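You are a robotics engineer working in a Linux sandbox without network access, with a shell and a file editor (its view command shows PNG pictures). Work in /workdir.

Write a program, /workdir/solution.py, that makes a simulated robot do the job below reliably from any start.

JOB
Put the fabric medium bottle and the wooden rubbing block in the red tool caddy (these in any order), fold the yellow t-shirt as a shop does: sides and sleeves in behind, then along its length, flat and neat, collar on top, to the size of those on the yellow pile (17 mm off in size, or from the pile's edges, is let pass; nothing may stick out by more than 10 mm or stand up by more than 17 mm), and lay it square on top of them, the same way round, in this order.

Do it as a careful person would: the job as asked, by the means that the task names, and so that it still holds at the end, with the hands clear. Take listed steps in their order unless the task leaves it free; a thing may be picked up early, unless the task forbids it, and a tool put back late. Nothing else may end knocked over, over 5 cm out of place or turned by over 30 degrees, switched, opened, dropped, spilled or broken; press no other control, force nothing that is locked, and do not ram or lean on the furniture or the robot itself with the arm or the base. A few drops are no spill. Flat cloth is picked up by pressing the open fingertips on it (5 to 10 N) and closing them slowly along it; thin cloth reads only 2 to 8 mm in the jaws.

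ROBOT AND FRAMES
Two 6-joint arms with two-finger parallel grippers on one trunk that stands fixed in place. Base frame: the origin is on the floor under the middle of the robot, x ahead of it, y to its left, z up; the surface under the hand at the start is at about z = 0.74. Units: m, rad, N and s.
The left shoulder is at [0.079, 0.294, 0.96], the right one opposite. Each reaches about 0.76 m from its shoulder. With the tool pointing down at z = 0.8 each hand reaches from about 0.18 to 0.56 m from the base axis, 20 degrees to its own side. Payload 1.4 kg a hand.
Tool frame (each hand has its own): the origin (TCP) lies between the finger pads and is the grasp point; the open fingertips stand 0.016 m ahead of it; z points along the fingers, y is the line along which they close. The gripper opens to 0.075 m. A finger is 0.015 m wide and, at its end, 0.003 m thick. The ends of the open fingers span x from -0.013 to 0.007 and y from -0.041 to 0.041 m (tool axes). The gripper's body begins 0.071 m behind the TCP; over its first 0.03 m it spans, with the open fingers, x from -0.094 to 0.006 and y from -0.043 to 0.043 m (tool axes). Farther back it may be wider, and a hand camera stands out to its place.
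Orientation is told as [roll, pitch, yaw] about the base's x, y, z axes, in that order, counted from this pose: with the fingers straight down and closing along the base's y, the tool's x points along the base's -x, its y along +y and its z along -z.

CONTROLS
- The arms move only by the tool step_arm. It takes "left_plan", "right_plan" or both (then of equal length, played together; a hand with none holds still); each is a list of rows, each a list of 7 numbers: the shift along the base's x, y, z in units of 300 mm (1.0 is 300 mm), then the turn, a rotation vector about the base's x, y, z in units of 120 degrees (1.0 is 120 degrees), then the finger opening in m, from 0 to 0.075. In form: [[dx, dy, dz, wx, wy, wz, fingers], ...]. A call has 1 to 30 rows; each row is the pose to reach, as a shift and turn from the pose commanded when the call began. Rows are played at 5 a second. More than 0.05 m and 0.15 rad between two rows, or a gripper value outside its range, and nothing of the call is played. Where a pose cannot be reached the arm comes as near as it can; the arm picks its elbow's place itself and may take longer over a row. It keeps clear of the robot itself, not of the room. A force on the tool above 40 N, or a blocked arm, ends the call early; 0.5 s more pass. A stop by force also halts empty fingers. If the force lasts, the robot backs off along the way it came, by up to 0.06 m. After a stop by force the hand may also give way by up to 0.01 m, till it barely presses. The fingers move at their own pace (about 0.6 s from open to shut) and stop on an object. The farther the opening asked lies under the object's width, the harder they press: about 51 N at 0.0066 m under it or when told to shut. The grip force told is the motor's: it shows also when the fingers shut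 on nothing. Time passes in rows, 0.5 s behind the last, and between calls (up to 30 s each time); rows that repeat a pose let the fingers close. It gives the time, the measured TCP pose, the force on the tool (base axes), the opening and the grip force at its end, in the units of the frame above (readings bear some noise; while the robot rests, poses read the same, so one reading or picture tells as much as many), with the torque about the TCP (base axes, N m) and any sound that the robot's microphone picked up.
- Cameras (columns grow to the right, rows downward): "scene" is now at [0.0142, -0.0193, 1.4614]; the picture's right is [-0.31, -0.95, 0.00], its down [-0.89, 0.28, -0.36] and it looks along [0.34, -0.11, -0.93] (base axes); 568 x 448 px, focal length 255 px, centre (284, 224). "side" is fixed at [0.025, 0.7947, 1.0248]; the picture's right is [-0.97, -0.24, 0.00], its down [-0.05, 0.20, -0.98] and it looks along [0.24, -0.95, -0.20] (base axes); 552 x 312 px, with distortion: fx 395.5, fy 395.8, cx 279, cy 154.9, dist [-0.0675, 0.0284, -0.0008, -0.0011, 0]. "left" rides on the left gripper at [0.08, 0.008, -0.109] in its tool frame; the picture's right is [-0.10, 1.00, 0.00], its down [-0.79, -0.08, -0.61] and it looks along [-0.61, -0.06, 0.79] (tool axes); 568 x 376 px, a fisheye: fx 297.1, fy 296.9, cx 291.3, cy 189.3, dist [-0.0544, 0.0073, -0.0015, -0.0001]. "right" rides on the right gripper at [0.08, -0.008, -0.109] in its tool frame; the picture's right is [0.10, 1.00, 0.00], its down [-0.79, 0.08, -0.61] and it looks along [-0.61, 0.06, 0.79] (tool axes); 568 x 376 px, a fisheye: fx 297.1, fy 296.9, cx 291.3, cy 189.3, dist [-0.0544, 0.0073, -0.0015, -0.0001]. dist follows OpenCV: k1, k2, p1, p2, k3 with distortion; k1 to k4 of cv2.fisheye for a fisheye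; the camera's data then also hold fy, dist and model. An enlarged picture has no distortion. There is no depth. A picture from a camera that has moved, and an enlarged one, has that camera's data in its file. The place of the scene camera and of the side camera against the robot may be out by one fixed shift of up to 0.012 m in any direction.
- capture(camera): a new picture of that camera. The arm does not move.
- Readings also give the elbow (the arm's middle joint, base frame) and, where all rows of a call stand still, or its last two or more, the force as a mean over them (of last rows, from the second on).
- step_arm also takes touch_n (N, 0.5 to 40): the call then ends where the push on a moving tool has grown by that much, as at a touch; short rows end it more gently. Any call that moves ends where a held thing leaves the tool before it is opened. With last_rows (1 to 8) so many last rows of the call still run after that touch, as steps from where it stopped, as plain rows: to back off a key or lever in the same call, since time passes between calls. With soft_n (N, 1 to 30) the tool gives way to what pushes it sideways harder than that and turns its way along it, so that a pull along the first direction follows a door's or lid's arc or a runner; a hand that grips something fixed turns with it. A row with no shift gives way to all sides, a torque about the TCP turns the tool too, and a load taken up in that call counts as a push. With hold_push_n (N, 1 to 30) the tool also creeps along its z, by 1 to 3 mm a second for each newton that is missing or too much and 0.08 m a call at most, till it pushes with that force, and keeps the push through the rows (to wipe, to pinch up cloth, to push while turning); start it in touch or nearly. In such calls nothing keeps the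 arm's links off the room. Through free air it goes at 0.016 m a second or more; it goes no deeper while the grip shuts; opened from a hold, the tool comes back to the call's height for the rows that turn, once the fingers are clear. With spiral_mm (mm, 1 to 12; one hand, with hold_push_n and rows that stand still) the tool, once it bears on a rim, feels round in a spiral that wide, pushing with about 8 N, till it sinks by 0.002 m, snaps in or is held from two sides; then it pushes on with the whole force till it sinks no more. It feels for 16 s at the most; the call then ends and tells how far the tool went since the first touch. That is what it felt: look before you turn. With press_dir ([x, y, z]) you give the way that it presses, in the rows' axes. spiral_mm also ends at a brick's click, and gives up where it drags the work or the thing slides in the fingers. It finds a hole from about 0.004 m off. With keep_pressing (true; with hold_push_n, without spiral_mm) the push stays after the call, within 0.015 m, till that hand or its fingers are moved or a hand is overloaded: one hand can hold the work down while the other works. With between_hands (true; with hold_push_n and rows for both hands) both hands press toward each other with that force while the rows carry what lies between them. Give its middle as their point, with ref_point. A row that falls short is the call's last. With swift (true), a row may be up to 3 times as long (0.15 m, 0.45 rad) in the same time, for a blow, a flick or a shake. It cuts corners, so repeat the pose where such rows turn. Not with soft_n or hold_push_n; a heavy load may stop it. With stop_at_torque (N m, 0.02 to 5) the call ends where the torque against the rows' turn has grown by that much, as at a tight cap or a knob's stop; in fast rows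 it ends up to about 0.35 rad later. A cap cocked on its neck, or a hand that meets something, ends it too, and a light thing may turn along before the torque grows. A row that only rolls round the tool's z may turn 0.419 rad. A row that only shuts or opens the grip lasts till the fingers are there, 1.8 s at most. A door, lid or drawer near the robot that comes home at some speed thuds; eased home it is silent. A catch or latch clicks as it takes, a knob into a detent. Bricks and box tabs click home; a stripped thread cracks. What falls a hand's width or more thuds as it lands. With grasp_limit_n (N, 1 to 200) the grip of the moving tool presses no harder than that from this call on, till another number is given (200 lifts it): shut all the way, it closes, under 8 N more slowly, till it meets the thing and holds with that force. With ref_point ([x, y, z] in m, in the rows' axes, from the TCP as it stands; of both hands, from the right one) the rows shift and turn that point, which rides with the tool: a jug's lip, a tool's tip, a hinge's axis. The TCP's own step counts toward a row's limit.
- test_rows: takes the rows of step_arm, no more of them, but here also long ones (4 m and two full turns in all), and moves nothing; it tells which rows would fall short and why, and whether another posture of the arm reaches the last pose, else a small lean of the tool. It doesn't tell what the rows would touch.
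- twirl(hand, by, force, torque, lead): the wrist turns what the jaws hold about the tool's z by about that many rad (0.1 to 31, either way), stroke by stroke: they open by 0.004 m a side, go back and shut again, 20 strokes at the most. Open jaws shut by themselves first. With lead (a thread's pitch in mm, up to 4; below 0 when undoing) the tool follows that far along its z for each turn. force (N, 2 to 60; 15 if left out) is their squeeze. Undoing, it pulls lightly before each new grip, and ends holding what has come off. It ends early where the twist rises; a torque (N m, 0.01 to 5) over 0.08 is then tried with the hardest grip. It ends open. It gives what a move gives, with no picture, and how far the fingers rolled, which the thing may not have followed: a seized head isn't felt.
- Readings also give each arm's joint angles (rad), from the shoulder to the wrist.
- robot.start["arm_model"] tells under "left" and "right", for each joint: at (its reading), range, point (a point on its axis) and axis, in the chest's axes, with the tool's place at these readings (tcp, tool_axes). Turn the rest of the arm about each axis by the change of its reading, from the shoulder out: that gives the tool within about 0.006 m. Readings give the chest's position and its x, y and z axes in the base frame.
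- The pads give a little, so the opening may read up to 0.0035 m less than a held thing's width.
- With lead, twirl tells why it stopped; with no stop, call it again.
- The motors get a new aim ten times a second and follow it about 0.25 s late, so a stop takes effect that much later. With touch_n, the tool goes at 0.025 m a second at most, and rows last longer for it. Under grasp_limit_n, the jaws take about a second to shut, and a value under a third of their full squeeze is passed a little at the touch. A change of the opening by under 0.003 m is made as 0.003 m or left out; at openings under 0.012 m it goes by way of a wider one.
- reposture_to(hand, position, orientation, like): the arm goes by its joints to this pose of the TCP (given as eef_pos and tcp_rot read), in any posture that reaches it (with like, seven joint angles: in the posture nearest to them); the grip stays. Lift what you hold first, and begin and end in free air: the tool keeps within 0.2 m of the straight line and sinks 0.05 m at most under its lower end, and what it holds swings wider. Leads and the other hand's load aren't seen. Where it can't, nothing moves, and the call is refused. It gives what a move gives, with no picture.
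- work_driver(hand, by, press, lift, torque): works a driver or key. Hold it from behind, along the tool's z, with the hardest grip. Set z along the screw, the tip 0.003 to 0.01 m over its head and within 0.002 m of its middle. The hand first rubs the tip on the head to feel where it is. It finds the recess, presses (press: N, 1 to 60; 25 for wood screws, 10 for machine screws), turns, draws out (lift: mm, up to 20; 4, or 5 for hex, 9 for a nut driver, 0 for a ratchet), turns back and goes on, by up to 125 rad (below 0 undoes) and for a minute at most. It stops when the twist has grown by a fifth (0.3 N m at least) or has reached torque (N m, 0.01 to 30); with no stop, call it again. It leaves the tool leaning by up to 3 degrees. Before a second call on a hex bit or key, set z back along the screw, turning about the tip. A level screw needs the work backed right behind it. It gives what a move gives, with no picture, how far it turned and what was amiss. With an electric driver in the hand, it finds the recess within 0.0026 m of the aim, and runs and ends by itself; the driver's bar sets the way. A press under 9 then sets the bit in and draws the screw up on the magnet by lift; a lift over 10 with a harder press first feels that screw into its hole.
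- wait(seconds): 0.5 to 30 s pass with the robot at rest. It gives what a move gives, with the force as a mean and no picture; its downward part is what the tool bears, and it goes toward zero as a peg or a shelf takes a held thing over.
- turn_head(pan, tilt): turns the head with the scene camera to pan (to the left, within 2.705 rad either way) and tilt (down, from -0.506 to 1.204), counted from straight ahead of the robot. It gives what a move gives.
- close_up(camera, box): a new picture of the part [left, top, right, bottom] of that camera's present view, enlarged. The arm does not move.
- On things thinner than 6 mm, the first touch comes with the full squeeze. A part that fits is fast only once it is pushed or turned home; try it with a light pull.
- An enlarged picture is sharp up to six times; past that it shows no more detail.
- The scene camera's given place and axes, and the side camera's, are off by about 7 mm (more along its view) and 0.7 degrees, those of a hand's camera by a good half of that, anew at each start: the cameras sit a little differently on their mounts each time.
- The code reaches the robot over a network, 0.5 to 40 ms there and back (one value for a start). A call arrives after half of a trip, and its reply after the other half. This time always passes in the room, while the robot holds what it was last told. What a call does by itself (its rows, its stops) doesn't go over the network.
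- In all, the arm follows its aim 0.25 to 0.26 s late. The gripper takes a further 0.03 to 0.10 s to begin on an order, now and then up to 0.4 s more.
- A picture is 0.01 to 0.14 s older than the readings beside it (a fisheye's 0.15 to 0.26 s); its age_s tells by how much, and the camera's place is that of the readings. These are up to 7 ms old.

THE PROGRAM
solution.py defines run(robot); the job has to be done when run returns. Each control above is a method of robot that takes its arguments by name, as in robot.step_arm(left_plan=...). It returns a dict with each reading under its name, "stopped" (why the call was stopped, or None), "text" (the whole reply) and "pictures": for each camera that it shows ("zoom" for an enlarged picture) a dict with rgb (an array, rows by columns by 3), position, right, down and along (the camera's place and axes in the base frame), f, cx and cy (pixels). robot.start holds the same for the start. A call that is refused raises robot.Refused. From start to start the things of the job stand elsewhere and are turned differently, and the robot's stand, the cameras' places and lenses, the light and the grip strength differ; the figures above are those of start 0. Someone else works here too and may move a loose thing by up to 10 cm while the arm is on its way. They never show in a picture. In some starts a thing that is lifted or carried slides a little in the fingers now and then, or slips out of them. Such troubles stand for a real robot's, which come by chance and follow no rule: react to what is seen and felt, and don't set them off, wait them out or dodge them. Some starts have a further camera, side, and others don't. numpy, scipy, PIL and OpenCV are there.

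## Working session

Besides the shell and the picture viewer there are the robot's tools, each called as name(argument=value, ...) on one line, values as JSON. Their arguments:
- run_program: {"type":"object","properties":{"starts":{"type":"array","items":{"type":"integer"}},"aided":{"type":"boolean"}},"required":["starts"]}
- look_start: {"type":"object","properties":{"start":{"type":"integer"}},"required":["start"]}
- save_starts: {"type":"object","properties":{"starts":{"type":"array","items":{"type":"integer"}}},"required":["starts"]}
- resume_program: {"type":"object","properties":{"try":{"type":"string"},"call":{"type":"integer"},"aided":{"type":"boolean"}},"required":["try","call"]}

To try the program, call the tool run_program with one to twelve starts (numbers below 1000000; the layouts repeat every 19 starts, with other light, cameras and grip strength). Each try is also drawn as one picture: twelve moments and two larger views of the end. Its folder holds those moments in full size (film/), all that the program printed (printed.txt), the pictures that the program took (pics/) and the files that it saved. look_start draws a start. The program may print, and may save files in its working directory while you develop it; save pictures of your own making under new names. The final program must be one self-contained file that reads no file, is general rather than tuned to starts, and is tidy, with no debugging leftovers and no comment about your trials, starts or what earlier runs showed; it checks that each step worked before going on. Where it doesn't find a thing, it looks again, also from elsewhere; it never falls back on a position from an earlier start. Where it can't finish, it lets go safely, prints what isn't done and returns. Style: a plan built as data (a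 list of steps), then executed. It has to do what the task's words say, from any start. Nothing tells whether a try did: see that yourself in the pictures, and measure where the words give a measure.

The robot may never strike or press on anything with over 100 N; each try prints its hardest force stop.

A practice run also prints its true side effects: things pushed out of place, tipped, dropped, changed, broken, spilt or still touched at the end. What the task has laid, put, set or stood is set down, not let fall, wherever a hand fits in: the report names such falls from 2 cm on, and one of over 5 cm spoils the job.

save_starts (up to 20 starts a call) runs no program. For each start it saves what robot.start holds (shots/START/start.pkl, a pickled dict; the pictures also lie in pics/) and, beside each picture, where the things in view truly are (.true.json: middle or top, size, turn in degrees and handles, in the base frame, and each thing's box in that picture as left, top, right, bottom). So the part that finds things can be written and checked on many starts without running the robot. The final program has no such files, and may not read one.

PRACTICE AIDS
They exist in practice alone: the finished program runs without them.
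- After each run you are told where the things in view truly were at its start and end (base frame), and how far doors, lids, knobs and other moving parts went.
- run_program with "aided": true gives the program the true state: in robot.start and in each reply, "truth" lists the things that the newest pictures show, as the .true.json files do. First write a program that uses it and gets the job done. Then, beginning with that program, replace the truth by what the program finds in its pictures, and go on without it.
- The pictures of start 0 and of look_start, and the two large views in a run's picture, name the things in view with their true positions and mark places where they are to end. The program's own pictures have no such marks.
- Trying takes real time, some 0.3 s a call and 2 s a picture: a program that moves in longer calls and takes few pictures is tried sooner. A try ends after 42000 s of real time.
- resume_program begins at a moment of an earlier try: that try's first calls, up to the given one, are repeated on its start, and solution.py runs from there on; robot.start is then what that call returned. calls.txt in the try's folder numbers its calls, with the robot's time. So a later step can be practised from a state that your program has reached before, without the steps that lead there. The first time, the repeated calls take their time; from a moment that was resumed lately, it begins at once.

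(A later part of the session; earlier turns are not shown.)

```bash
cd /workdir; cat src/e_job.py src/g_run.py
```

```text
# ---------------------------------------------------------------- the job

class Job:
    """The robot, and what is known of the table."""

    def __init__(self, robot):
        self.robot = robot
        self.arms = Arms(robot)
        self.overview = None
        self.scene_error = np.zeros(6)
        self.camera_shifts = {hand: [] for hand in HANDS}
        self.table_edge = None
        self.shirt = None
        self.pile = None
        self.pile_top = None
        self.pile_home = None
        self.caddy = None
        self.things = {}

    def scene_view(self, picture):
        view = View(picture)
        return view.moved(self.scene_error, view.position)

    def look_round(self):
        self.overview = self.scene_view(self.robot.capture(camera="scene")["pictures"]["scene"])
        return self.overview

    def look(self, box):
        """An enlarged scene picture of a box on the table."""
        corners = [(x, y, z) for x in box[:2] for y in box[2:] for z in (TABLE_Z, TABLE_Z + 0.1)]
        pixels = np.clip(self.overview.project(corners), 0, self.overview.light.shape[::-1]).astype(int)
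        reply = self.robot.close_up(camera="scene", box=[*pixels.min(0).tolist(), *pixels.max(0).tolist()])
        return self.scene_view(reply["pictures"]["zoom"])

    def sight(self, hand, outline):
        """Learns where a hand truly is from how its camera sees a known outline. Returns its view if it does."""
        view, pose = View(self.robot.capture(camera=hand)["pictures"][hand]), self.arms.read(hand)
        axes, shifts = attitude(pose.lean), self.camera_shifts[hand]
        if pose.opening > 0.04 and self.arms.aim[hand].opening > 0.04 and pose.tip[2] > CLOTH_Z + 0.04:
            fingertips = pose.tip + [(0.01, side * (pose.opening / 2 + 0.0015), 0) for side in (1, -1)] @ axes.T
            shift = camera_shift(view, fingertips)
            shifts += [] if shift is None else [shift @ axes]
        view.position = view.position + axes @ np.median(shifts or [np.zeros(3)], 0)
        return self.arms.calibrate(hand, view, outline)

    def approach(self, goals):
        """Brings the hands in from above and from the left, which takes up the play in the joints alike each time."""
        self.arms.move({hand: [goal.shifted(raised(0.028 * unit(heading(goal.tip - SHOULDERS[hand]) + 90), 0.02)), goal]
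                        for hand, goal in goals.items()})

    def home_in(self, goals, outline):
        """Brings the hands to their goals, looks, and returns how far each trails its command."""
        self.approach(goals)
        for hand in goals:
            self.sight(hand, outline)
        return {hand: self.arms.measured(hand).tip - self.arms.aim[hand].tip for hand in goals}

    def avoid(self, name, points, top):
        box = box_round(points, 0.0)
        self.arms.obstacles[name] = ((box[0], box[2], 0.0), (box[1], box[3], top))

    def set_pile(self, frame, top):
        self.pile, self.pile_top = frame, top
        self.avoid("pile", frame.at(CORNERS * [FOLDED_LENGTH, FOLDED_WIDTH]), top)


def shirt_box(frame):
    return box_round(frame.place(SHIRT_OUTLINE), 0.03)


def see_print(job, near, z):
    """Looks for the print on top of the pile, first near a point, then all over the table. Also returns the view."""
    for _ in range(3):
        box = box_round(near, 0.19)
        view = job.look(box)
        for oval in find_prints(view, box, z):
            if not is_shirts_print(job, oval) and np.linalg.norm(oval.origin - near) < 0.12:
                return oval, view
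        ovals = find_prints(job.look(TABLE_AREA), TABLE_AREA, z)
        near = next((oval.at(-PRINT_ON_PILE) for oval in ovals if not is_shirts_print(job, oval)), near)
    raise Trouble("the pile is not in view")


def is_shirts_print(job, oval):
    return job.shirt is not None and np.linalg.norm(oval.origin - job.shirt.at(PRINT_ON_SHIRT)) < 0.1


def see_pile(job, near):
    """The frame of the top shirt of the pile: the origin in its middle, u toward the collar."""
    oval, view = see_print(job, near, PILE_Z)
    guess = oval.shifted(-PRINT_ON_PILE)
    return (fit_outline(view, guess, PILE_OUTLINE) or [guess])[0]


def survey(job):
    """Finds the shirt, the pile and the table's edge, and brings the cameras and the hands to agree."""
    arms = job.arms
    arms.park(rise=0.0)
    for pan, tilt in ((-0.15, 1.0), (-0.3, 1.1), (0.0, 0.9)):
        job.robot.turn_head(pan=pan, tilt=tilt)
        guess = guess_shirt(job.look_round())
        view = guess and job.look(shirt_box(guess))
        fit = guess and fit_outline(view, guess, SHIRT_OUTLINE, tilt=0.02)
        if fit:
            break
    else:
        raise Trouble("no flat t-shirt in view")
    shirt, job.scene_error = fit
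    outline = chart(view.moved(job.scene_error, view.position), shirt_box(shirt), CLOTH_Z)
    arms.move({"left": [Pose(raised(shirt.at((0.1, 0.15)), 0.88), (-30, 0, 0), 0.045)],
               "right": [Pose(raised(shirt.at((0.28, -0.13)), 0.88), (0, 20, 0), 0.045)]})
    for hand in HANDS:
        job.sight(hand, outline)
    common = np.mean([arms.offset(hand, arms.aim[hand]) for hand in HANDS], 0) @ LEVEL
    job.scene_error[:3] -= common
    job.shirt = Frame(shirt.origin - common[:2], shirt.angle)
    for hand in HANDS:
        arms.correct(hand, -common)
    arms.park(rise=0.0)

    view = job.look_round()
    green = view.patches(view.colour("table"), TABLE_AREA, [TABLE_Z], 0.01, cell=0.002)[0]
    job.table_edge = np.percentile(green[:, 0], 0.2)
    arms.obstacles["wall"] = ((-1, -2, 0), (2, green[:, 1].min() + 0.008, 2))
    others = [patch.mean(0) for patch in cloth_patches(view, TABLE_AREA, [PILE_Z], 0.02, cell=0.003)
              if np.linalg.norm(patch.mean(0) - job.shirt.at(SHIRT_MIDDLE)) > 0.2]
    job.pile_home = see_pile(job, (others or [job.shirt.origin])[0])
    job.set_pile(job.pile_home, PILE_Z)


# ---------------------------------------------------------------- the caddy

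@dataclass(frozen=True)
class Thing:
    """Something to be put away. `place` and `set_yaws` are in the caddy's frame."""
    name: str
    find: object
    size: tuple
    height: float
    grip_height: float
    opening: float
    place: tuple
    set_yaws: tuple


BOTTLE = Thing("bottle", find_bottle, (0.04, 0.04), 0.1, 0.046, 0.075, (-0.05, 0.008), (-10, -30, 10))
BLOCK = Thing("block", find_block, (0.07, 0.042), 0.034, 0.026, 0.064, (0.032, -0.003), (12, 24, 36))
CARRY_HEIGHT = 0.08
CADDY_VIEWPOINT = (-0.05, -0.15)


def in_caddy(job, frame):
    return (abs(job.caddy.local(frame.origin)) < CADDY_SIZE / 2 - 0.015).all()


def look_for(job, thing):
    """Looks for a thing and the caddy, first where they are kept, then all over the table."""
    middle = job.shirt.at(SHIRT_MIDDLE)
    for box in ((job.table_edge - 0.01, middle[0] + 0.17, middle[1] + 0.08, middle[1] + 0.52),
                (job.table_edge - 0.01, middle[0] + 0.35, middle[1] - 0.3, middle[1] + 0.6)):
        view = job.look(box)
        job.caddy = find_caddy(view, box) or job.caddy
        job.things = {other: other.find(view, box) for other in (BOTTLE, BLOCK)}
        if job.things[thing] and job.caddy:
            job.avoid("caddy", job.caddy.at(CORNERS * CADDY_SIZE), TABLE_Z + CADDY_HEIGHT)
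            return job.things[thing]
    return None


def finger_room(job, thing, grip):
    """The least gap between the open fingers, set round `grip`, and whatever stands beside a thing."""
    fingers = grip.at([(0, side * (thing.opening / 2 + 0.003)) for side in (1, -1)])
    others = [(frame, other.size) for other, frame in job.things.items() if frame and other is not thing]
    return min(np.linalg.norm(np.maximum(abs(frame.local(fingers)) - np.divide(size, 2), 0), axis=1).min()
               for frame, size in others + [(job.caddy, CADDY_SIZE)])


def roomiest(job, thing, grip):
    """The grip, shifted sideways so that a finger beside a neighbour goes down the middle of the gap."""
    play = (thing.opening - thing.size[1]) / 2
    return grip.shifted((0, max(np.linspace(-0.005, 0.005, 11), key=lambda aside: min(
        finger_room(job, thing, grip.shifted((0, aside))), play - abs(aside)))))


def hold_pose(thing, point, floor, lean):
    return Pose(raised(point, TABLE_Z + floor + thing.grip_height) + attitude(lean) @ TCP_TO_TIP, lean, thing.opening)


def grips(job, thing, frame):
    """The left hand's poses for taking a thing and for setting it in the caddy, with one pitch for both."""
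    azimuth = heading(frame.origin - SHOULDERS["left"][:2])
    if thing is BOTTLE:
        yaws = sorted(0.7 * azimuth + np.array(sorted(range(-80, 81, 10), key=abs)),
                      key=lambda yaw: -min(finger_room(job, thing, Frame(frame.origin, yaw)), 0.025))
    else:
        yaws = [(frame.angle - azimuth + 70) % 180 + azimuth - 70]
    for yaw, pitch, set_yaw in itertools.product(yaws, sorted(range(-36, 40, 2), key=abs), thing.set_yaws):
        poses = (hold_pose(thing, roomiest(job, thing, Frame(frame.origin, yaw)).origin, 0.0, (yaw, pitch, 0)),
                 hold_pose(thing, job.caddy.at(thing.place), 0.004, (job.caddy.angle + set_yaw, pitch, 0)))
        if all(job.arms.allows("left", pose.tip, pose.lean)[0] for pose in poses):
            return poses
    raise Trouble(f"the {thing.name} is out of reach")


def left_hand_view(job):
    return job.sight("left", job.shirt.place(SHIRT_OUTLINE))


def hover_over(job, thing, frame):
    """Brings the left hand over a thing, following it if it has been moved. Returns where it is."""
    for _ in range(3):
        take, _ = grips(job, thing, frame)
        job.arms.move({"left": [replace(take, tip=raised(take.tip, max(TABLE_Z + thing.height + 0.03, 0.825)))]})
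        view = left_hand_view(job)
        seen = thing.find(view, box_round(frame.origin, 0.15)) if view else frame
        if seen is None or np.linalg.norm(seen.origin - frame.origin) < 0.025:
            return seen
        frame = seen
    return None


def holds(job, thing):
    return abs(job.arms.width("left") - thing.size[1]) < 0.011


def pick_up(job, thing, take):
    """Lowers the open fingers round a thing, a little to one side if a finger lands on something, and lifts it."""
    arms = job.arms
    arms.move({"left": [replace(take, tip=raised(take.tip, arms.aim["left"].tip[2]))]}, 0.03)
    for aside in (0.0, -0.004, 0.004, -0.008):
        above = take.shifted(raised(aside * unit(take.lean[0] + 90), thing.height - thing.grip_height + 0.034))
        arms.move({"left": [above]}, 0.03)
        for _ in range(2):
            arms.settle({"left": above}, keep=LEVEL)
        sink = arms.measured("left").tip[2] - take.tip[2]
        arms.play([{"left": arms.aim["left"].shifted(-sink * UP)}], pace=0.01, touch_n=12)
        if arms.measured("left").tip[2] < take.tip[2] + 0.009:
            arms.grip(["left"], 0.0, grasp_limit_n=35)
            return holds(job, thing) and arms.move({"left": [take.shifted(CARRY_HEIGHT * UP).opened(0.0)]}, 0.03)
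        arms.play([{"left": arms.aim["left"].shifted(0.02 * UP)}])
    return False


def set_in_caddy(job, thing, put):
    """Looks at the caddy from beside it, then lowers what the left hand holds onto its floor."""
    arms = job.arms
    above = put.shifted(CARRY_HEIGHT * UP).opened(0.0)
    if not arms.move({"left": [replace(above, tip=raised(job.caddy.at(CADDY_VIEWPOINT), above.tip[2]))]}, 0.03):
        return
    view = left_hand_view(job)
    caddy = view and find_caddy(view, box_round(job.caddy.origin, 0.25)) or job.caddy
    above = above.shifted(raised(caddy.at(thing.place) - job.caddy.at(thing.place), 0.0))
    if not arms.move({"left": [above.shifted(raised(-0.1 * caddy.axes[1], 0.0)), above]}, 0.03):
        return
    for _ in range(2):
        arms.settle({"left": above})
        arms.play([{"left": arms.aim["left"].shifted(-(CARRY_HEIGHT + 0.012) * UP)}], pace=0.008, touch_n=6)
        if arms.measured("left").tip[2] < put.tip[2] + 0.024 or not holds(job, thing):
            return
        inward = caddy.at(np.multiply(thing.place, (0.6, 0))) - caddy.at(thing.place)
        arms.play([{"left": above}, {"left": (above := above.shifted(raised(inward, 0.0)))}], pace=0.03)


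def set_down_and_clear(job, hand, thing):
    """Lowers whatever the hand still holds until it is borne, opens the fingers and parks the hand."""
    arms = job.arms
    lowest = TABLE_Z + thing.grip_height - 0.024
    if holds(job, thing) and arms.measured(hand).tip[2] > lowest + 0.036:
        arms.play([{hand: replace(arms.aim[hand], tip=raised(arms.aim[hand].tip, lowest))}], pace=0.008, touch_n=6)
    arms.grip([hand], max(0.056, arms.aim[hand].opening), grasp_limit_n=200)
    arms.park([hand], rise=max(0.88 - arms.aim[hand].tip[2], 0.0))


def put_in_caddy(job, thing):
    for _ in range(6):
        frame = look_for(job, thing)
        if frame is None:
            continue
        if in_caddy(job, frame):
            job.avoid(thing.name, frame.at(CORNERS * 0.024), TABLE_Z + thing.height + 0.004)
            return
        frame = hover_over(job, thing, frame)
        if frame:
            take, put = grips(job, thing, frame)
            if pick_up(job, thing, take):
                set_in_caddy(job, thing, put)
        set_down_and_clear(job, "left", thing)
    raise Trouble(f"the {thing.name} is not in the caddy")

# ---------------------------------------------------------------- the plan

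PLAN = [
    ("look over the table", survey),
    ("put the bottle in the caddy", put_in_caddy, BOTTLE),
    ("put the block in the caddy", put_in_caddy, BLOCK),
    ("take the shirt by the hem", take_hem),
    ("take the shirt by the shoulder", take_shoulder),
    ("fold the sides and sleeves in behind", fold_sides),
    ("draw the pile within reach of both hands", fetch_pile),
    ("fold the shirt along its length and lay it on the pile", fold_onto_pile),
    ("slide the pile back to its place", return_pile),
]


def run(robot):
    job = Job(robot)
    for number, (name, action, *arguments) in enumerate(PLAN):
        try:
            action(job, *arguments)
        except (Trouble, robot.Refused) as trouble:
            print(f"Stopped: {trouble}. Not done: " + "; ".join(step[0] for step in PLAN[number:]) + ".")
            return
    print("Done.")
```

```bash
cd /workdir; cat src/f_fold.py; cat dev/harness.py; cat dev/sol027.py
```

```text
# ---------------------------------------------------------------- cloth

PINCH_OPENING, PINCH_PUSH = 0.045, 5
FOUR_PLIES, BOTH_PLIES, ONE_PLY = 0.003, 0.0023, 0.0013
RIDGE, HOVER = 0.018, 0.062


def touching_height(pose):
    """How high the fingertips' middle is when their lowest corner is on the cloth."""
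    return CLOTH_Z + np.abs(np.sin(np.radians(pose.lean[1:]))) @ [0.01, pose.opening / 2]


def pinch_pose(job, hand, point, yaw, pitch, **limits):
    pose = Pose(raised(point, CLOTH_Z + 0.005), np.array([yaw, pitch, 0]), PINCH_OPENING)
    return job.arms.posture(hand, pose, PINCH_CHANGES, **limits)


def press_on(job, poses, lags):
    """Sets the open fingertips on the cloth, level, and learns the arms' error in height from the touch."""
    arms = job.arms
    job.approach({hand: pose.shifted(0.04 * UP - lags[hand]) for hand, pose in poses.items()})
    arms.play([{hand: arms.levelled(hand, pose).shifted(0.01 * UP - lags[hand]) for hand, pose in poses.items()}], pace=0.02)
    if arms.touch_down(poses, PINCH_PUSH):
        for hand, pose in poses.items():
            arms.correct(hand, np.clip(touching_height(pose) - arms.measured(hand).tip[2], -0.02, 0.02) * UP)


def pinch(job, places, outline, least=BOTH_PLIES, along=np.zeros(3)):
    """Presses the open fingertips on the cloth and closes them along it.

    places gives each hand's (point, yaw, pitch); outline is cloth for the hands' cameras to go by.
    In the direction `along` both hands have to miss their points alike.
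    """
    arms, misses = job.arms, {}
    poses = {hand: pinch_pose(job, hand, *place) or pinch_pose(job, hand, *place, slack=0.012)
             for hand, place in places.items()}
    if None in poses.values():
        raise Trouble("the shirt is out of reach")
    lags = job.home_in({hand: pose.shifted(HOVER * UP) for hand, pose in poses.items()}, outline)
    for attempt in range(4):
        for _ in range(4):
            press_on(job, poses, lags)
            for hand, pose in poses.items():
                if along.any():
                    job.sight(hand, outline)
                misses[hand] = LEVEL @ (arms.measured(hand).tip - pose.tip)
            print("misses", misses)
            if all(np.linalg.norm(misses[hand]) < 0.007 for hand in poses) and np.ptp(np.dot(list(misses.values()), along)) < 0.0015:
                break
            others = [misses[hand] @ along * along for hand in misses if hand not in poses]
            lags = {hand: lags[hand] + misses[hand] - sum(others) for hand in poses}
            arms.play([{hand: arms.aim[hand].shifted(0.03 * UP) for hand in poses}])
        else:
            press_on(job, poses, lags)
        arms.grip(poses, 0.0, hold_push_n=PINCH_PUSH, **DOWNWARD)
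        poses = {hand: pose.opened(pose.opening + 0.005) for hand, pose in poses.items()
                 if not (least if attempt < 2 else ONE_PLY) <= arms.width(hand) < 0.016}
        if not poses:
            return
        arms.play([{hand: arms.aim[hand].shifted(rise * UP).opened(pose.opening) for hand, pose in poses.items()}
                   for rise in (0.01, 0.04)])
    raise Trouble("the fingers get no hold on the shirt")


def carry_cloth(job, ways, pace):
    if not job.arms.move(ways, pace):
        raise Trouble("an arm was stopped while it carried the shirt")
    if min(map(job.arms.width, ways)) < 0.001:
        raise Trouble("the shirt slipped out of the fingers")


def let_go(job, outward):
    """Opens the fingers so that they wipe the pinched ridge outward, and takes the hands away."""
    arms, outward = job.arms, raised(outward, 0.0)
    arms.move({hand: [arms.aim[hand].shifted(0.008 * outward).opened(0.024)] for hand in HANDS})
    arms.move({hand: [arms.aim[hand].shifted(0.008 * outward + 0.03 * UP)] for hand in HANDS}, pace=0.02)
    arms.park(rise=0.06)


# ---------------------------------------------------------------- the sides

HEM_POINT, SHOULDER_POINT = np.array([0.028, 0.092]), np.array([0.392, 0.092])
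NEAREST_HEM, STRIP_ANGLE, STRIP_Y = 0.24, -5.0, 0.02
TAUT = 0.012
# The way of the held line as (distance to the right of where it ends, height): hanging free, down to
# the right so that the right side lies face down, and back over it so that the left side goes under.
ZIGZAG = [(0.0, 0.355)] * 4 + [(0.066, 0.312), (0.217, 0.166), (0.184, 0.166), (0.068, 0.052), (RIDGE, 0.012)]


def locate_shirt(job, guess, outline):
    for _ in range(2):
        view = job.look(shirt_box(guess))
        fit = fit_outline(view, guess, outline)
        if fit:
            return fit[0], chart(view, shirt_box(fit[0]), CLOTH_Z)
        guess = guess_shirt(job.look_round()) or guess
    raise Trouble("the shirt does not lie flat where it can be seen")


def take_hem(job):
    """Pinches the left fold line at the hem, and draws the shirt in till the right hand reaches its other end."""
    arms = job.arms
    shirt, outline = locate_shirt(job, job.shirt, SHIRT_OUTLINE)
    pinch(job, {"left": (shirt.at(HEM_POINT), shirt.angle, 0)}, outline)
    draw = (HEM_POINT - SHIRT_MIDDLE) / np.linalg.norm(HEM_POINT - SHIRT_MIDDLE)
    for pull in np.arange(0, 0.16, 0.005):
        job.shirt = shirt.shifted(pull * draw)
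        right = pinch_pose(job, "right", job.shirt.at(SHOULDER_POINT), shirt.angle, 25, slack=0.035)
        if job.shirt.origin[0] < 0.212 or (right and right.lean[1] < 34):
            break
    hem = arms.measured("left").tip + raised(job.shirt.origin - shirt.origin, 0.008)
    left = Pose(hem, np.array([*arms.aim["left"].lean[:2], -10]), 0.0)
    right = pinch_pose(job, "right", job.shirt.at(SHOULDER_POINT), shirt.angle, 25)
    carry_cloth(job, {"left": [arms.posture("left", left, other=right, margin=0.025) or left]}, 0.02)


def take_shoulder(job):
    job.shirt, outline = locate_shirt(job, job.shirt, SHIRT_OUTLINE[SHIRT_OUTLINE[:, 0] > 0.24])
    pinch(job, {"right": (job.shirt.at(SHOULDER_POINT), job.shirt.angle, 25)}, outline)


def fold_sides(job):
    """Lifts the shirt by the held line and lays it down in a zigzag, which puts both sides in behind."""
    arms = job.arms
    y = min(STRIP_Y, arms.obstacles["caddy"][0][1] - 0.015)
    crease = Frame(np.array([np.clip(job.table_edge, NEAREST_HEM, NEAREST_HEM + 0.015), y]), STRIP_ANGLE)
    held = {hand: arms.measured(hand) for hand in HANDS}
    line = held["right"].tip - held["left"].tip
    ways = {}
    for hand, u in (("left", -TAUT / 2), ("right", np.linalg.norm(line) + TAUT / 2)):
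        lean = np.array([arms.aim[hand].lean[0] + crease.angle - heading(line), arms.aim[hand].lean[1], 0])
        ways[hand] = [replace(arms.aim[hand], tip=held[hand].tip + 0.04 * UP)]
        ways[hand] += [Pose(raised(crease.at((HEM_POINT[0] + u, -aside)), CLOTH_Z + height), lean, 0.0)
                       for aside, height in ZIGZAG]
    carry_cloth(job, ways, pace=0.025)
    across = raised(crease.axes[1], 0.0)
    arms.settle({hand: way[-1] for hand, way in ways.items()}, keep=np.outer(across, across))
    let_go(job, crease.axes[1])
    job.shirt = crease.shifted((0, -FOLDED_WIDTH / 2))


def shirt_points(job):
    """The points that the partly folded shirt covers, and its edges in space."""
    box = box_round(job.shirt.at(SHIRT_MIDDLE + CORNERS * [0.45, FOLDED_WIDTH]), 0.06)
    for _ in range(2):
        view = job.look(box)
        patches = cloth_patches(view, box, [CLOTH_Z + 0.004], 0.04)
        if patches:
            points = min(patches, key=lambda patch: np.linalg.norm(patch.mean(0) - job.shirt.at(SHIRT_MIDDLE)))
            inside, outline = cKDTree(points[::7]), []
            for z, inner in ((CLOTH_Z + 0.004, False), (CLOTH_Z + 0.011, True)):
                edges = chart(view, box, z)
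                cover = inside.query_ball_point(edges[:, :2], 0.01, return_length=True)
                outline.append(edges[(cover > 0) & ((cover > 36) == inner)])
            return points, np.vstack(outline)
        box = TABLE_AREA
    raise Trouble("the shirt is not in view")


def side_line(frame, points, side):
    """A frame along the left (1) or right (-1) edge of the shirt, and how far the edge strays from it."""
    u, v = frame.local(points).T
    stations = np.arange(0.06, 0.39, 0.01)
    edge = np.array([side * np.max(side * v[abs(u - station) < 0.002], initial=-1.0) for station in stations])
    slope, offset = np.polyfit(stations, edge, 1)
    stray = np.abs(edge - offset - slope * stations).max()
    return Frame(frame.at((0, offset)), frame.angle + np.degrees(np.arctan(slope))), stray


def measure_strip(job):
    """The frame of the side-folded shirt (origin at the collar's tips), its width and its edges."""
    points, outline = shirt_points(job)
    left, right = (side_line(job.shirt, points, side)[0] for side in (1, -1))
    job.shirt = Frame((left.origin + right.origin) / 2, (left.angle + right.angle) / 2)
    width = np.linalg.norm(left.at(SHIRT_MIDDLE) - right.at(SHIRT_MIDDLE))
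    u, v = job.shirt.local(points).T
    collar = np.mean([u[(side * v > 0) & (side * v < 0.07)].max() for side in (1, -1)])
    return job.shirt.shifted((collar, 0)), width, outline


# ---------------------------------------------------------------- the pile

PRESS_SPOTS, PRESS_FORCE = [(0, 0), (-0.03, 0.015), (-0.05, 0.03)], 9


def press_poses(job, goal):
    """The right hand's poses on top of the pile, where it lies now and at goal, with the fingertips side by side."""
    for spot, yaw, pitch in itertools.product(PRESS_SPOTS, (0, -10, 10, -20, 20), sorted(range(-20, 42, 4), key=abs)):
        poses = [Pose(raised(frame.at(spot), job.pile_top + 0.003), np.array([frame.angle + yaw, pitch, 0]), 0.075)
                 for frame in (job.pile, goal)]
        if all(job.arms.allows("right", pose.tip, pose.lean)[0] for pose in poses):
            return poses
    raise Trouble("the pile is out of reach")


def slide_pile(job, goal):
    """Presses the fingertips on the pile and slides it to goal."""
    arms = job.arms
    start, end = press_poses(job, goal)
    arms.move({"right": [start.shifted(0.07 * UP), start.shifted(0.025 * UP)]})
    arms.play([{"right": arms.levelled("right", start).shifted(0.012 * UP)}])
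    if arms.touch_down(["right"], PRESS_FORCE):
        way = end.tip - start.tip
        target = arms.measured("right").tip + way + 0.003 * normed(way)
        lean = arms.aim["right"].lean + end.lean - start.lean
        for _ in range(3):
            miss = LEVEL @ (target - arms.measured("right").tip)
            if np.linalg.norm(miss) > 0.004:
                arms.play([{"right": Pose(arms.aim["right"].tip + miss, lean, end.opening)}], pace=0.015,
                          hold_push_n=PRESS_FORCE, **DOWNWARD)
        job.set_pile(goal, job.pile_top)
    eased = replace(arms.aim["right"], tip=raised(arms.measured("right").tip, arms.aim["right"].tip[2]))
    arms.play([{"right": eased}, {"right": eased.shifted(0.04 * UP)}], pace=0.015)
    arms.park(["right"], rise=0.04)


def fetch_pile(job):
    """Slides the pile up beside the shirt."""
    _, width, _ = measure_strip(job)
    job.pile_home = see_pile(job, job.pile.origin)
    job.set_pile(job.pile_home, PILE_Z)
    goal = Frame(np.array([max(0.37, job.table_edge + 0.085), 0.0]), STRIP_ANGLE)
    overlap = job.shirt.local(goal.at(CORNERS * [FOLDED_LENGTH, FOLDED_WIDTH]))[:, 1].max() + width / 2
    goal = Frame(goal.origin - (0, overlap + 0.036), goal.angle)
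    for _ in range(4):
        slide_pile(job, goal)
        job.set_pile(see_pile(job, job.pile.origin), PILE_Z)
        if np.linalg.norm(job.pile.origin - goal.origin) < 0.022 and abs(job.pile.angle - goal.angle) < 9:
            return
    raise Trouble("the pile does not come within reach of both hands")


# The last fold: how far it lies from the collar, and how far each pinch is from the middle line.
FOLD_FROM_COLLAR, PINCH_ASIDE = 0.24, 0.052
# The way of the held fold as (place along the pile, height over it).
LAYING = [(0.12, 0.235)] * 4 + [(0.12, 0.205), (-0.07, 0.052), (-0.108, 0.028)]
# How the hands are held for it, as (yaw, pitch): leaning apart, with their bodies side by side.
FOLD_LEANS = {"left": (-98, 38), "right": (78, 36)}


def fold_onto_pile(job):
    """Lifts the shirt by its middle, so that it hangs doubled, and lays it on the pile, collar first."""
    arms, pile = job.arms, job.pile
    strip, width, outline = measure_strip(job)

    def over_pile(hand, u, v, height, opening=0.0):
        return Pose(raised(pile.at((u, v)), PILE_Z + height), np.array([*FOLD_LEANS[hand], 0]), opening)

    job.approach({hand: over_pile(hand, -0.1, side * (PINCH_ASIDE + 0.01), HOVER, 0.06) for hand, side in SIDES.items()})
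    for hand, side in SIDES.items():
        job.sight(hand, np.vstack([outline, pile.place(PILE_FROM[side])]))
    at_pile = dict(arms.errors)
    pinch(job, {hand: (strip.at((-FOLD_FROM_COLLAR, side * PINCH_ASIDE)), *FOLD_LEANS[hand])
                for hand, side in SIDES.items()}, outline, least=FOUR_PLIES, along=raised(strip.axes[0], 0.0))
    held = {hand: arms.measured(hand) for hand in HANDS}
    print("held", {hand: strip.local(held[hand].tip) for hand in HANDS}, {hand: leverage(hand, held[hand]) @ (arms.errors[hand] - at_pile[hand]) for hand in HANDS})
    job.hook("pinched")
    carry_cloth(job, {hand: [replace(arms.aim[hand], tip=held[hand].tip + 0.268 * UP)] for hand in HANDS}, 0.025)
    job.hook("lifted")
    ways = {}
    for hand, side in SIDES.items():
        arms.set_errors(hand, at_pile[hand])
        u, v = strip.local(held[hand].tip) + (FOLD_FROM_COLLAR, side * 0.003)
        ways[hand] = [over_pile(hand, along, v, height) for along, height in LAYING]
    carry_cloth(job, {hand: way[:-2] for hand, way in ways.items()}, 0.022)
    job.hook("over")
    carry_cloth(job, {hand: way[-3:] for hand, way in ways.items()}, 0.022)
    arms.settle({hand: way[-1] for hand, way in ways.items()})
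    job.hook("laid")
    let_go(job, -pile.axes[0])
    job.shirt = None
    job.set_pile(pile, PILE_Z + 0.022)


def return_pile(job):
    """Slides the pile back to its place, following it by the print of the shirt that now lies on top."""
    home = job.pile_home
    marker, _ = see_print(job, job.pile.origin, job.pile_top)
    slip, twist = marker.local(job.pile.origin), job.pile.angle - marker.angle
    for _ in range(3):
        slide_pile(job, home)
        marker, _ = see_print(job, job.pile.origin, job.pile_top)
        job.set_pile(Frame(marker.at(slip), marker.angle + twist), job.pile_top)
        if np.linalg.norm(job.pile.origin - home.origin) < 0.025 and abs(job.pile.angle - home.angle) < 12:
            return
    raise Trouble("the pile is not back in its place")

"""dev wrapper: logs every call, pickles the job after each step, can resume."""
import sys,os,re,time,pickle,builtins,traceback,shutil,inspect
import numpy as np
sys.path.insert(0,'/workdir')
shutil.copy('/workdir/main.py','main_used.py')
import main as M
np.set_printoptions(precision=4,suppress=True,linewidth=200)
LOG=open('log.txt','a',buffering=1)
def log(*a): builtins.print(*a,file=LOG)
M.print=log
START=int(re.findall(r'start(\d+)',os.getcwd())[0])
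class Spy:
    def __init__(s,robot): s.r=robot; s.Refused=robot.Refused; s.start=robot.start; s.n=0; s.t0=time.time(); s.job=None; s.T={}; s.pend=None; s.note(robot.start)
    def note(s,r):
        for t in r.get('truth') or []:
            n=t['name']
            if 'folded' in n: n='pile' if t['centre'][2]>0.76 else 'pile0'
            s.T[n]=t
    def flush(s):
        if s.pend:
            tag,hs,r=s.pend; s.pend=None; a=s.job.arms
            for h in hs:
                m=a.measured(h)
                log(f"{tag} {h[0].upper()} p={m.tip} e={np.round((m.tip-a.aim[h].tip)*1000).astype(int)} lean={np.round(m.lean).astype(int)} F={r[h+'_wrist_force']} w={r[h+'_width']} g={r[h+'_gripper_force']}")
            extra=[t for t in r['text'].split('\n') if not t.startswith(('clock','left_','right_','chest','head')) and 'joints allow' not in t and not t.startswith('stops so far')]
            if extra or r['stopped']: log('    !',r['stopped'],extra)
    def __getattr__(s,name):
        f=getattr(s.r,name)
        def g(**kw):
            s.flush()
            r=f(**kw); s.n+=1; s.note(r)
            st=[x.function for x in inspect.stack(0) if x.filename.endswith('main.py') and x.function not in('play','<genexpr>','<dictcomp>')]
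            tag=f"#{s.n} t={r.get('clock')} rt={time.time()-s.t0:.0f} {'<'.join(st[:2])}"
            if name=='step_arm':
                hs=[h for h in M.HANDS if h+'_plan' in kw]; s.pend=(tag+f" n={len(kw[hs[0]+'_plan'])}",hs,r)
            elif name=='test_rows':
                if 'fall short' in r['text']: log(tag,'TEST',r['text'][:300])
            else: log(tag,name,kw)
            return r
        return g
def wrap(name):
    f=getattr(M,name)
    def g(*a,**k):
        r=f(*a,**k)
        d=r
        if name=='measure_strip': d=r[:2]
        if name=='register': d=((r.motion*[1000,1000,1000,57,57,57]).round(1),r.matched)
        log('   >',name,d); return r
    setattr(M,name,g)
for n in 'register see_pile find_caddy side_line measure_strip look_for hover_over'.split():
    if hasattr(M,n): wrap(n)
def truth(spy,tag=''):
    for k in('yellow t-shirt','pile','pile0'):
        if k in spy.T: log('TRUTH',tag,k,{a:b for a,b in spy.T[k].items() if a not in('name','box','size','foot_top_z')})
def drive(robot,steps=None,resume=None,after=None):
    spy=Spy(robot); job=M.Job(spy); spy.job=job
    if resume:
        d=pickle.load(open(resume,'rb')); spy.n=d.pop('n'); job.__dict__.update(d); job.robot=spy; job.arms.robot=spy
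    for k,(name,action,*args) in enumerate(M.PLAN):
        if steps is not None and k not in steps: continue
        log('=====',k,name)
        try: action(job,*args)
        except Exception as e:
            spy.flush(); log('FAILED',traceback.format_exc()); print('FAILED at',k,repr(e))
            try:
                job.arms.grip(M.HANDS,0.03); job.arms.park(); job.look((0.17,0.75,-0.5,0.2)); truth(spy)
            except Exception: log(traceback.format_exc())
            return job
        spy.flush(); log('errors',{h:np.r_[e[:3]*1000,np.degrees(e[3:])].round(1) for h,e in job.arms.errors.items()}); truth(spy,'(last seen)')
        job.robot=job.arms.robot=None
        pickle.dump(dict(job.__dict__,n=spy.n),open(f'state{k}.pkl','wb')); job.robot=job.arms.robot=spy
        log('saved',k,'at call',spy.n)
        if after: after(k,job,spy)
    return job
import sys; sys.path.insert(0,'/workdir/dev')
from harness import *
def hook(job,tag):
    spy=job.robot; log('HOOK',tag)
    if tag!='pinched' and 'side' in spy.start['pictures']: spy.close_up(camera='side',box=[120,0,400,200])
    job.look((0.15,0.7,-0.5,0.1))
    if tag in('pinched','laid'):
        for h in M.HANDS: spy.capture(camera=h)
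    spy.wait(seconds=.5); truth(spy,tag)
M.Job.hook=hook
def after(k,job,spy):
    if k in(7,8):
        job.look(M.box_round(job.pile.origin,.17))
        if k==7 and 'side' in spy.start['pictures']: spy.close_up(camera='side',box=[170,100,350,200])
        spy.wait(seconds=.5); truth(spy,'after%d'%k)
def run(robot): drive(robot,after=after)
```

```bash
cd /workdir; for s in 1 2 4 10 13 18; do echo start $s; grep -B4 '^saved' runs/027_start$s/log.txt | grep -o '^#[0-9]* t=[0-9.]* rt=[0-9]*\|^saved.*' | tr '\n' ' '; echo; done; nproc; free -g; ls runs/027_start1 runs/027_start1/pics | head -80
```

```text
start 1
saved 0 at call 17 saved 1 at call 40 saved 2 at call 67 saved 3 at call 80 saved 4 at call 91 saved 5 at call 103 saved 6 at call 120 saved 7 at call 178 saved 8 at call 198 
start 2
saved 0 at call 17 saved 1 at call 41 saved 2 at call 65 saved 3 at call 83 saved 4 at call 94 saved 5 at call 105 saved 6 at call 123 saved 7 at call 180 
start 4
saved 0 at call 17 saved 1 at call 40 saved 2 at call 66 saved 3 at call 79 saved 4 at call 89 saved 5 at call 102 saved 6 at call 117 saved 7 at call 174 saved 8 at call 194 
start 10
saved 0 at call 17 saved 1 at call 41 saved 2 at call 66 saved 3 at call 79 saved 4 at call 90 saved 5 at call 102 saved 6 at call 118 saved 7 at call 176 saved 8 at call 230 
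start 13
saved 0 at call 17 saved 1 at call 40 saved 2 at call 66 saved 3 at call 78 saved 4 at call 88 saved 5 at call 100 saved 6 at call 117 saved 7 at call 165 saved 8 at call 185 
start 18
saved 0 at call 17 saved 1 at call 40 saved 2 at call 64 saved 3 at call 76 saved 4 at call 86 saved 5 at call 98 saved 6 at call 113 saved 7 at call 171 
2
               total        used        free      shared  buff/cache   available
Mem:               3           0           3           0           0           3
Swap:              0           0           0
runs/027_start1:
calls.txt
film
film.png
log.txt
main_used.py
pics
printed.txt
solution.py
state0.pkl
state1.pkl
state2.pkl
state3.pkl
state4.pkl
state5.pkl
state6.pkl
state7.pkl
state8.pkl

runs/027_start1/pics:
000_left.json
000_left.png
000_right.json
000_right.png
000_scene.json
000_scene.png
000_side.json
000_side.png
007_scene.json
007_scene.png
008_zoom.json
008_zoom.png
011_left.json
011_left.png
012_right.json
012_right.png
019_scene.json
019_scene.png
020_zoom.json
020_zoom.png
021_zoom.json
021_zoom.png
024_left.json
024_left.png
037_left.json
037_left.png
047_zoom.json
047_zoom.png
048_zoom.json
048_zoom.png
052_left.json
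052_left.png
064_left.json
064_left.png
079_zoom.json
079_zoom.png
080_zoom.json
080_zoom.png
084_left.json
084_left.png
095_zoom.json
095_zoom.png
099_right.json
099_right.png
125_zoom.json
125_zoom.png
126_zoom.json
126_zoom.png
141_zoom.json
141_zoom.png
142_zoom.json
142_zoom.png
143_zoom.json
143_zoom.png
144_zoom.json
144_zoom.png
148_left.json
148_left.png
149_right.json
149_right.png
```

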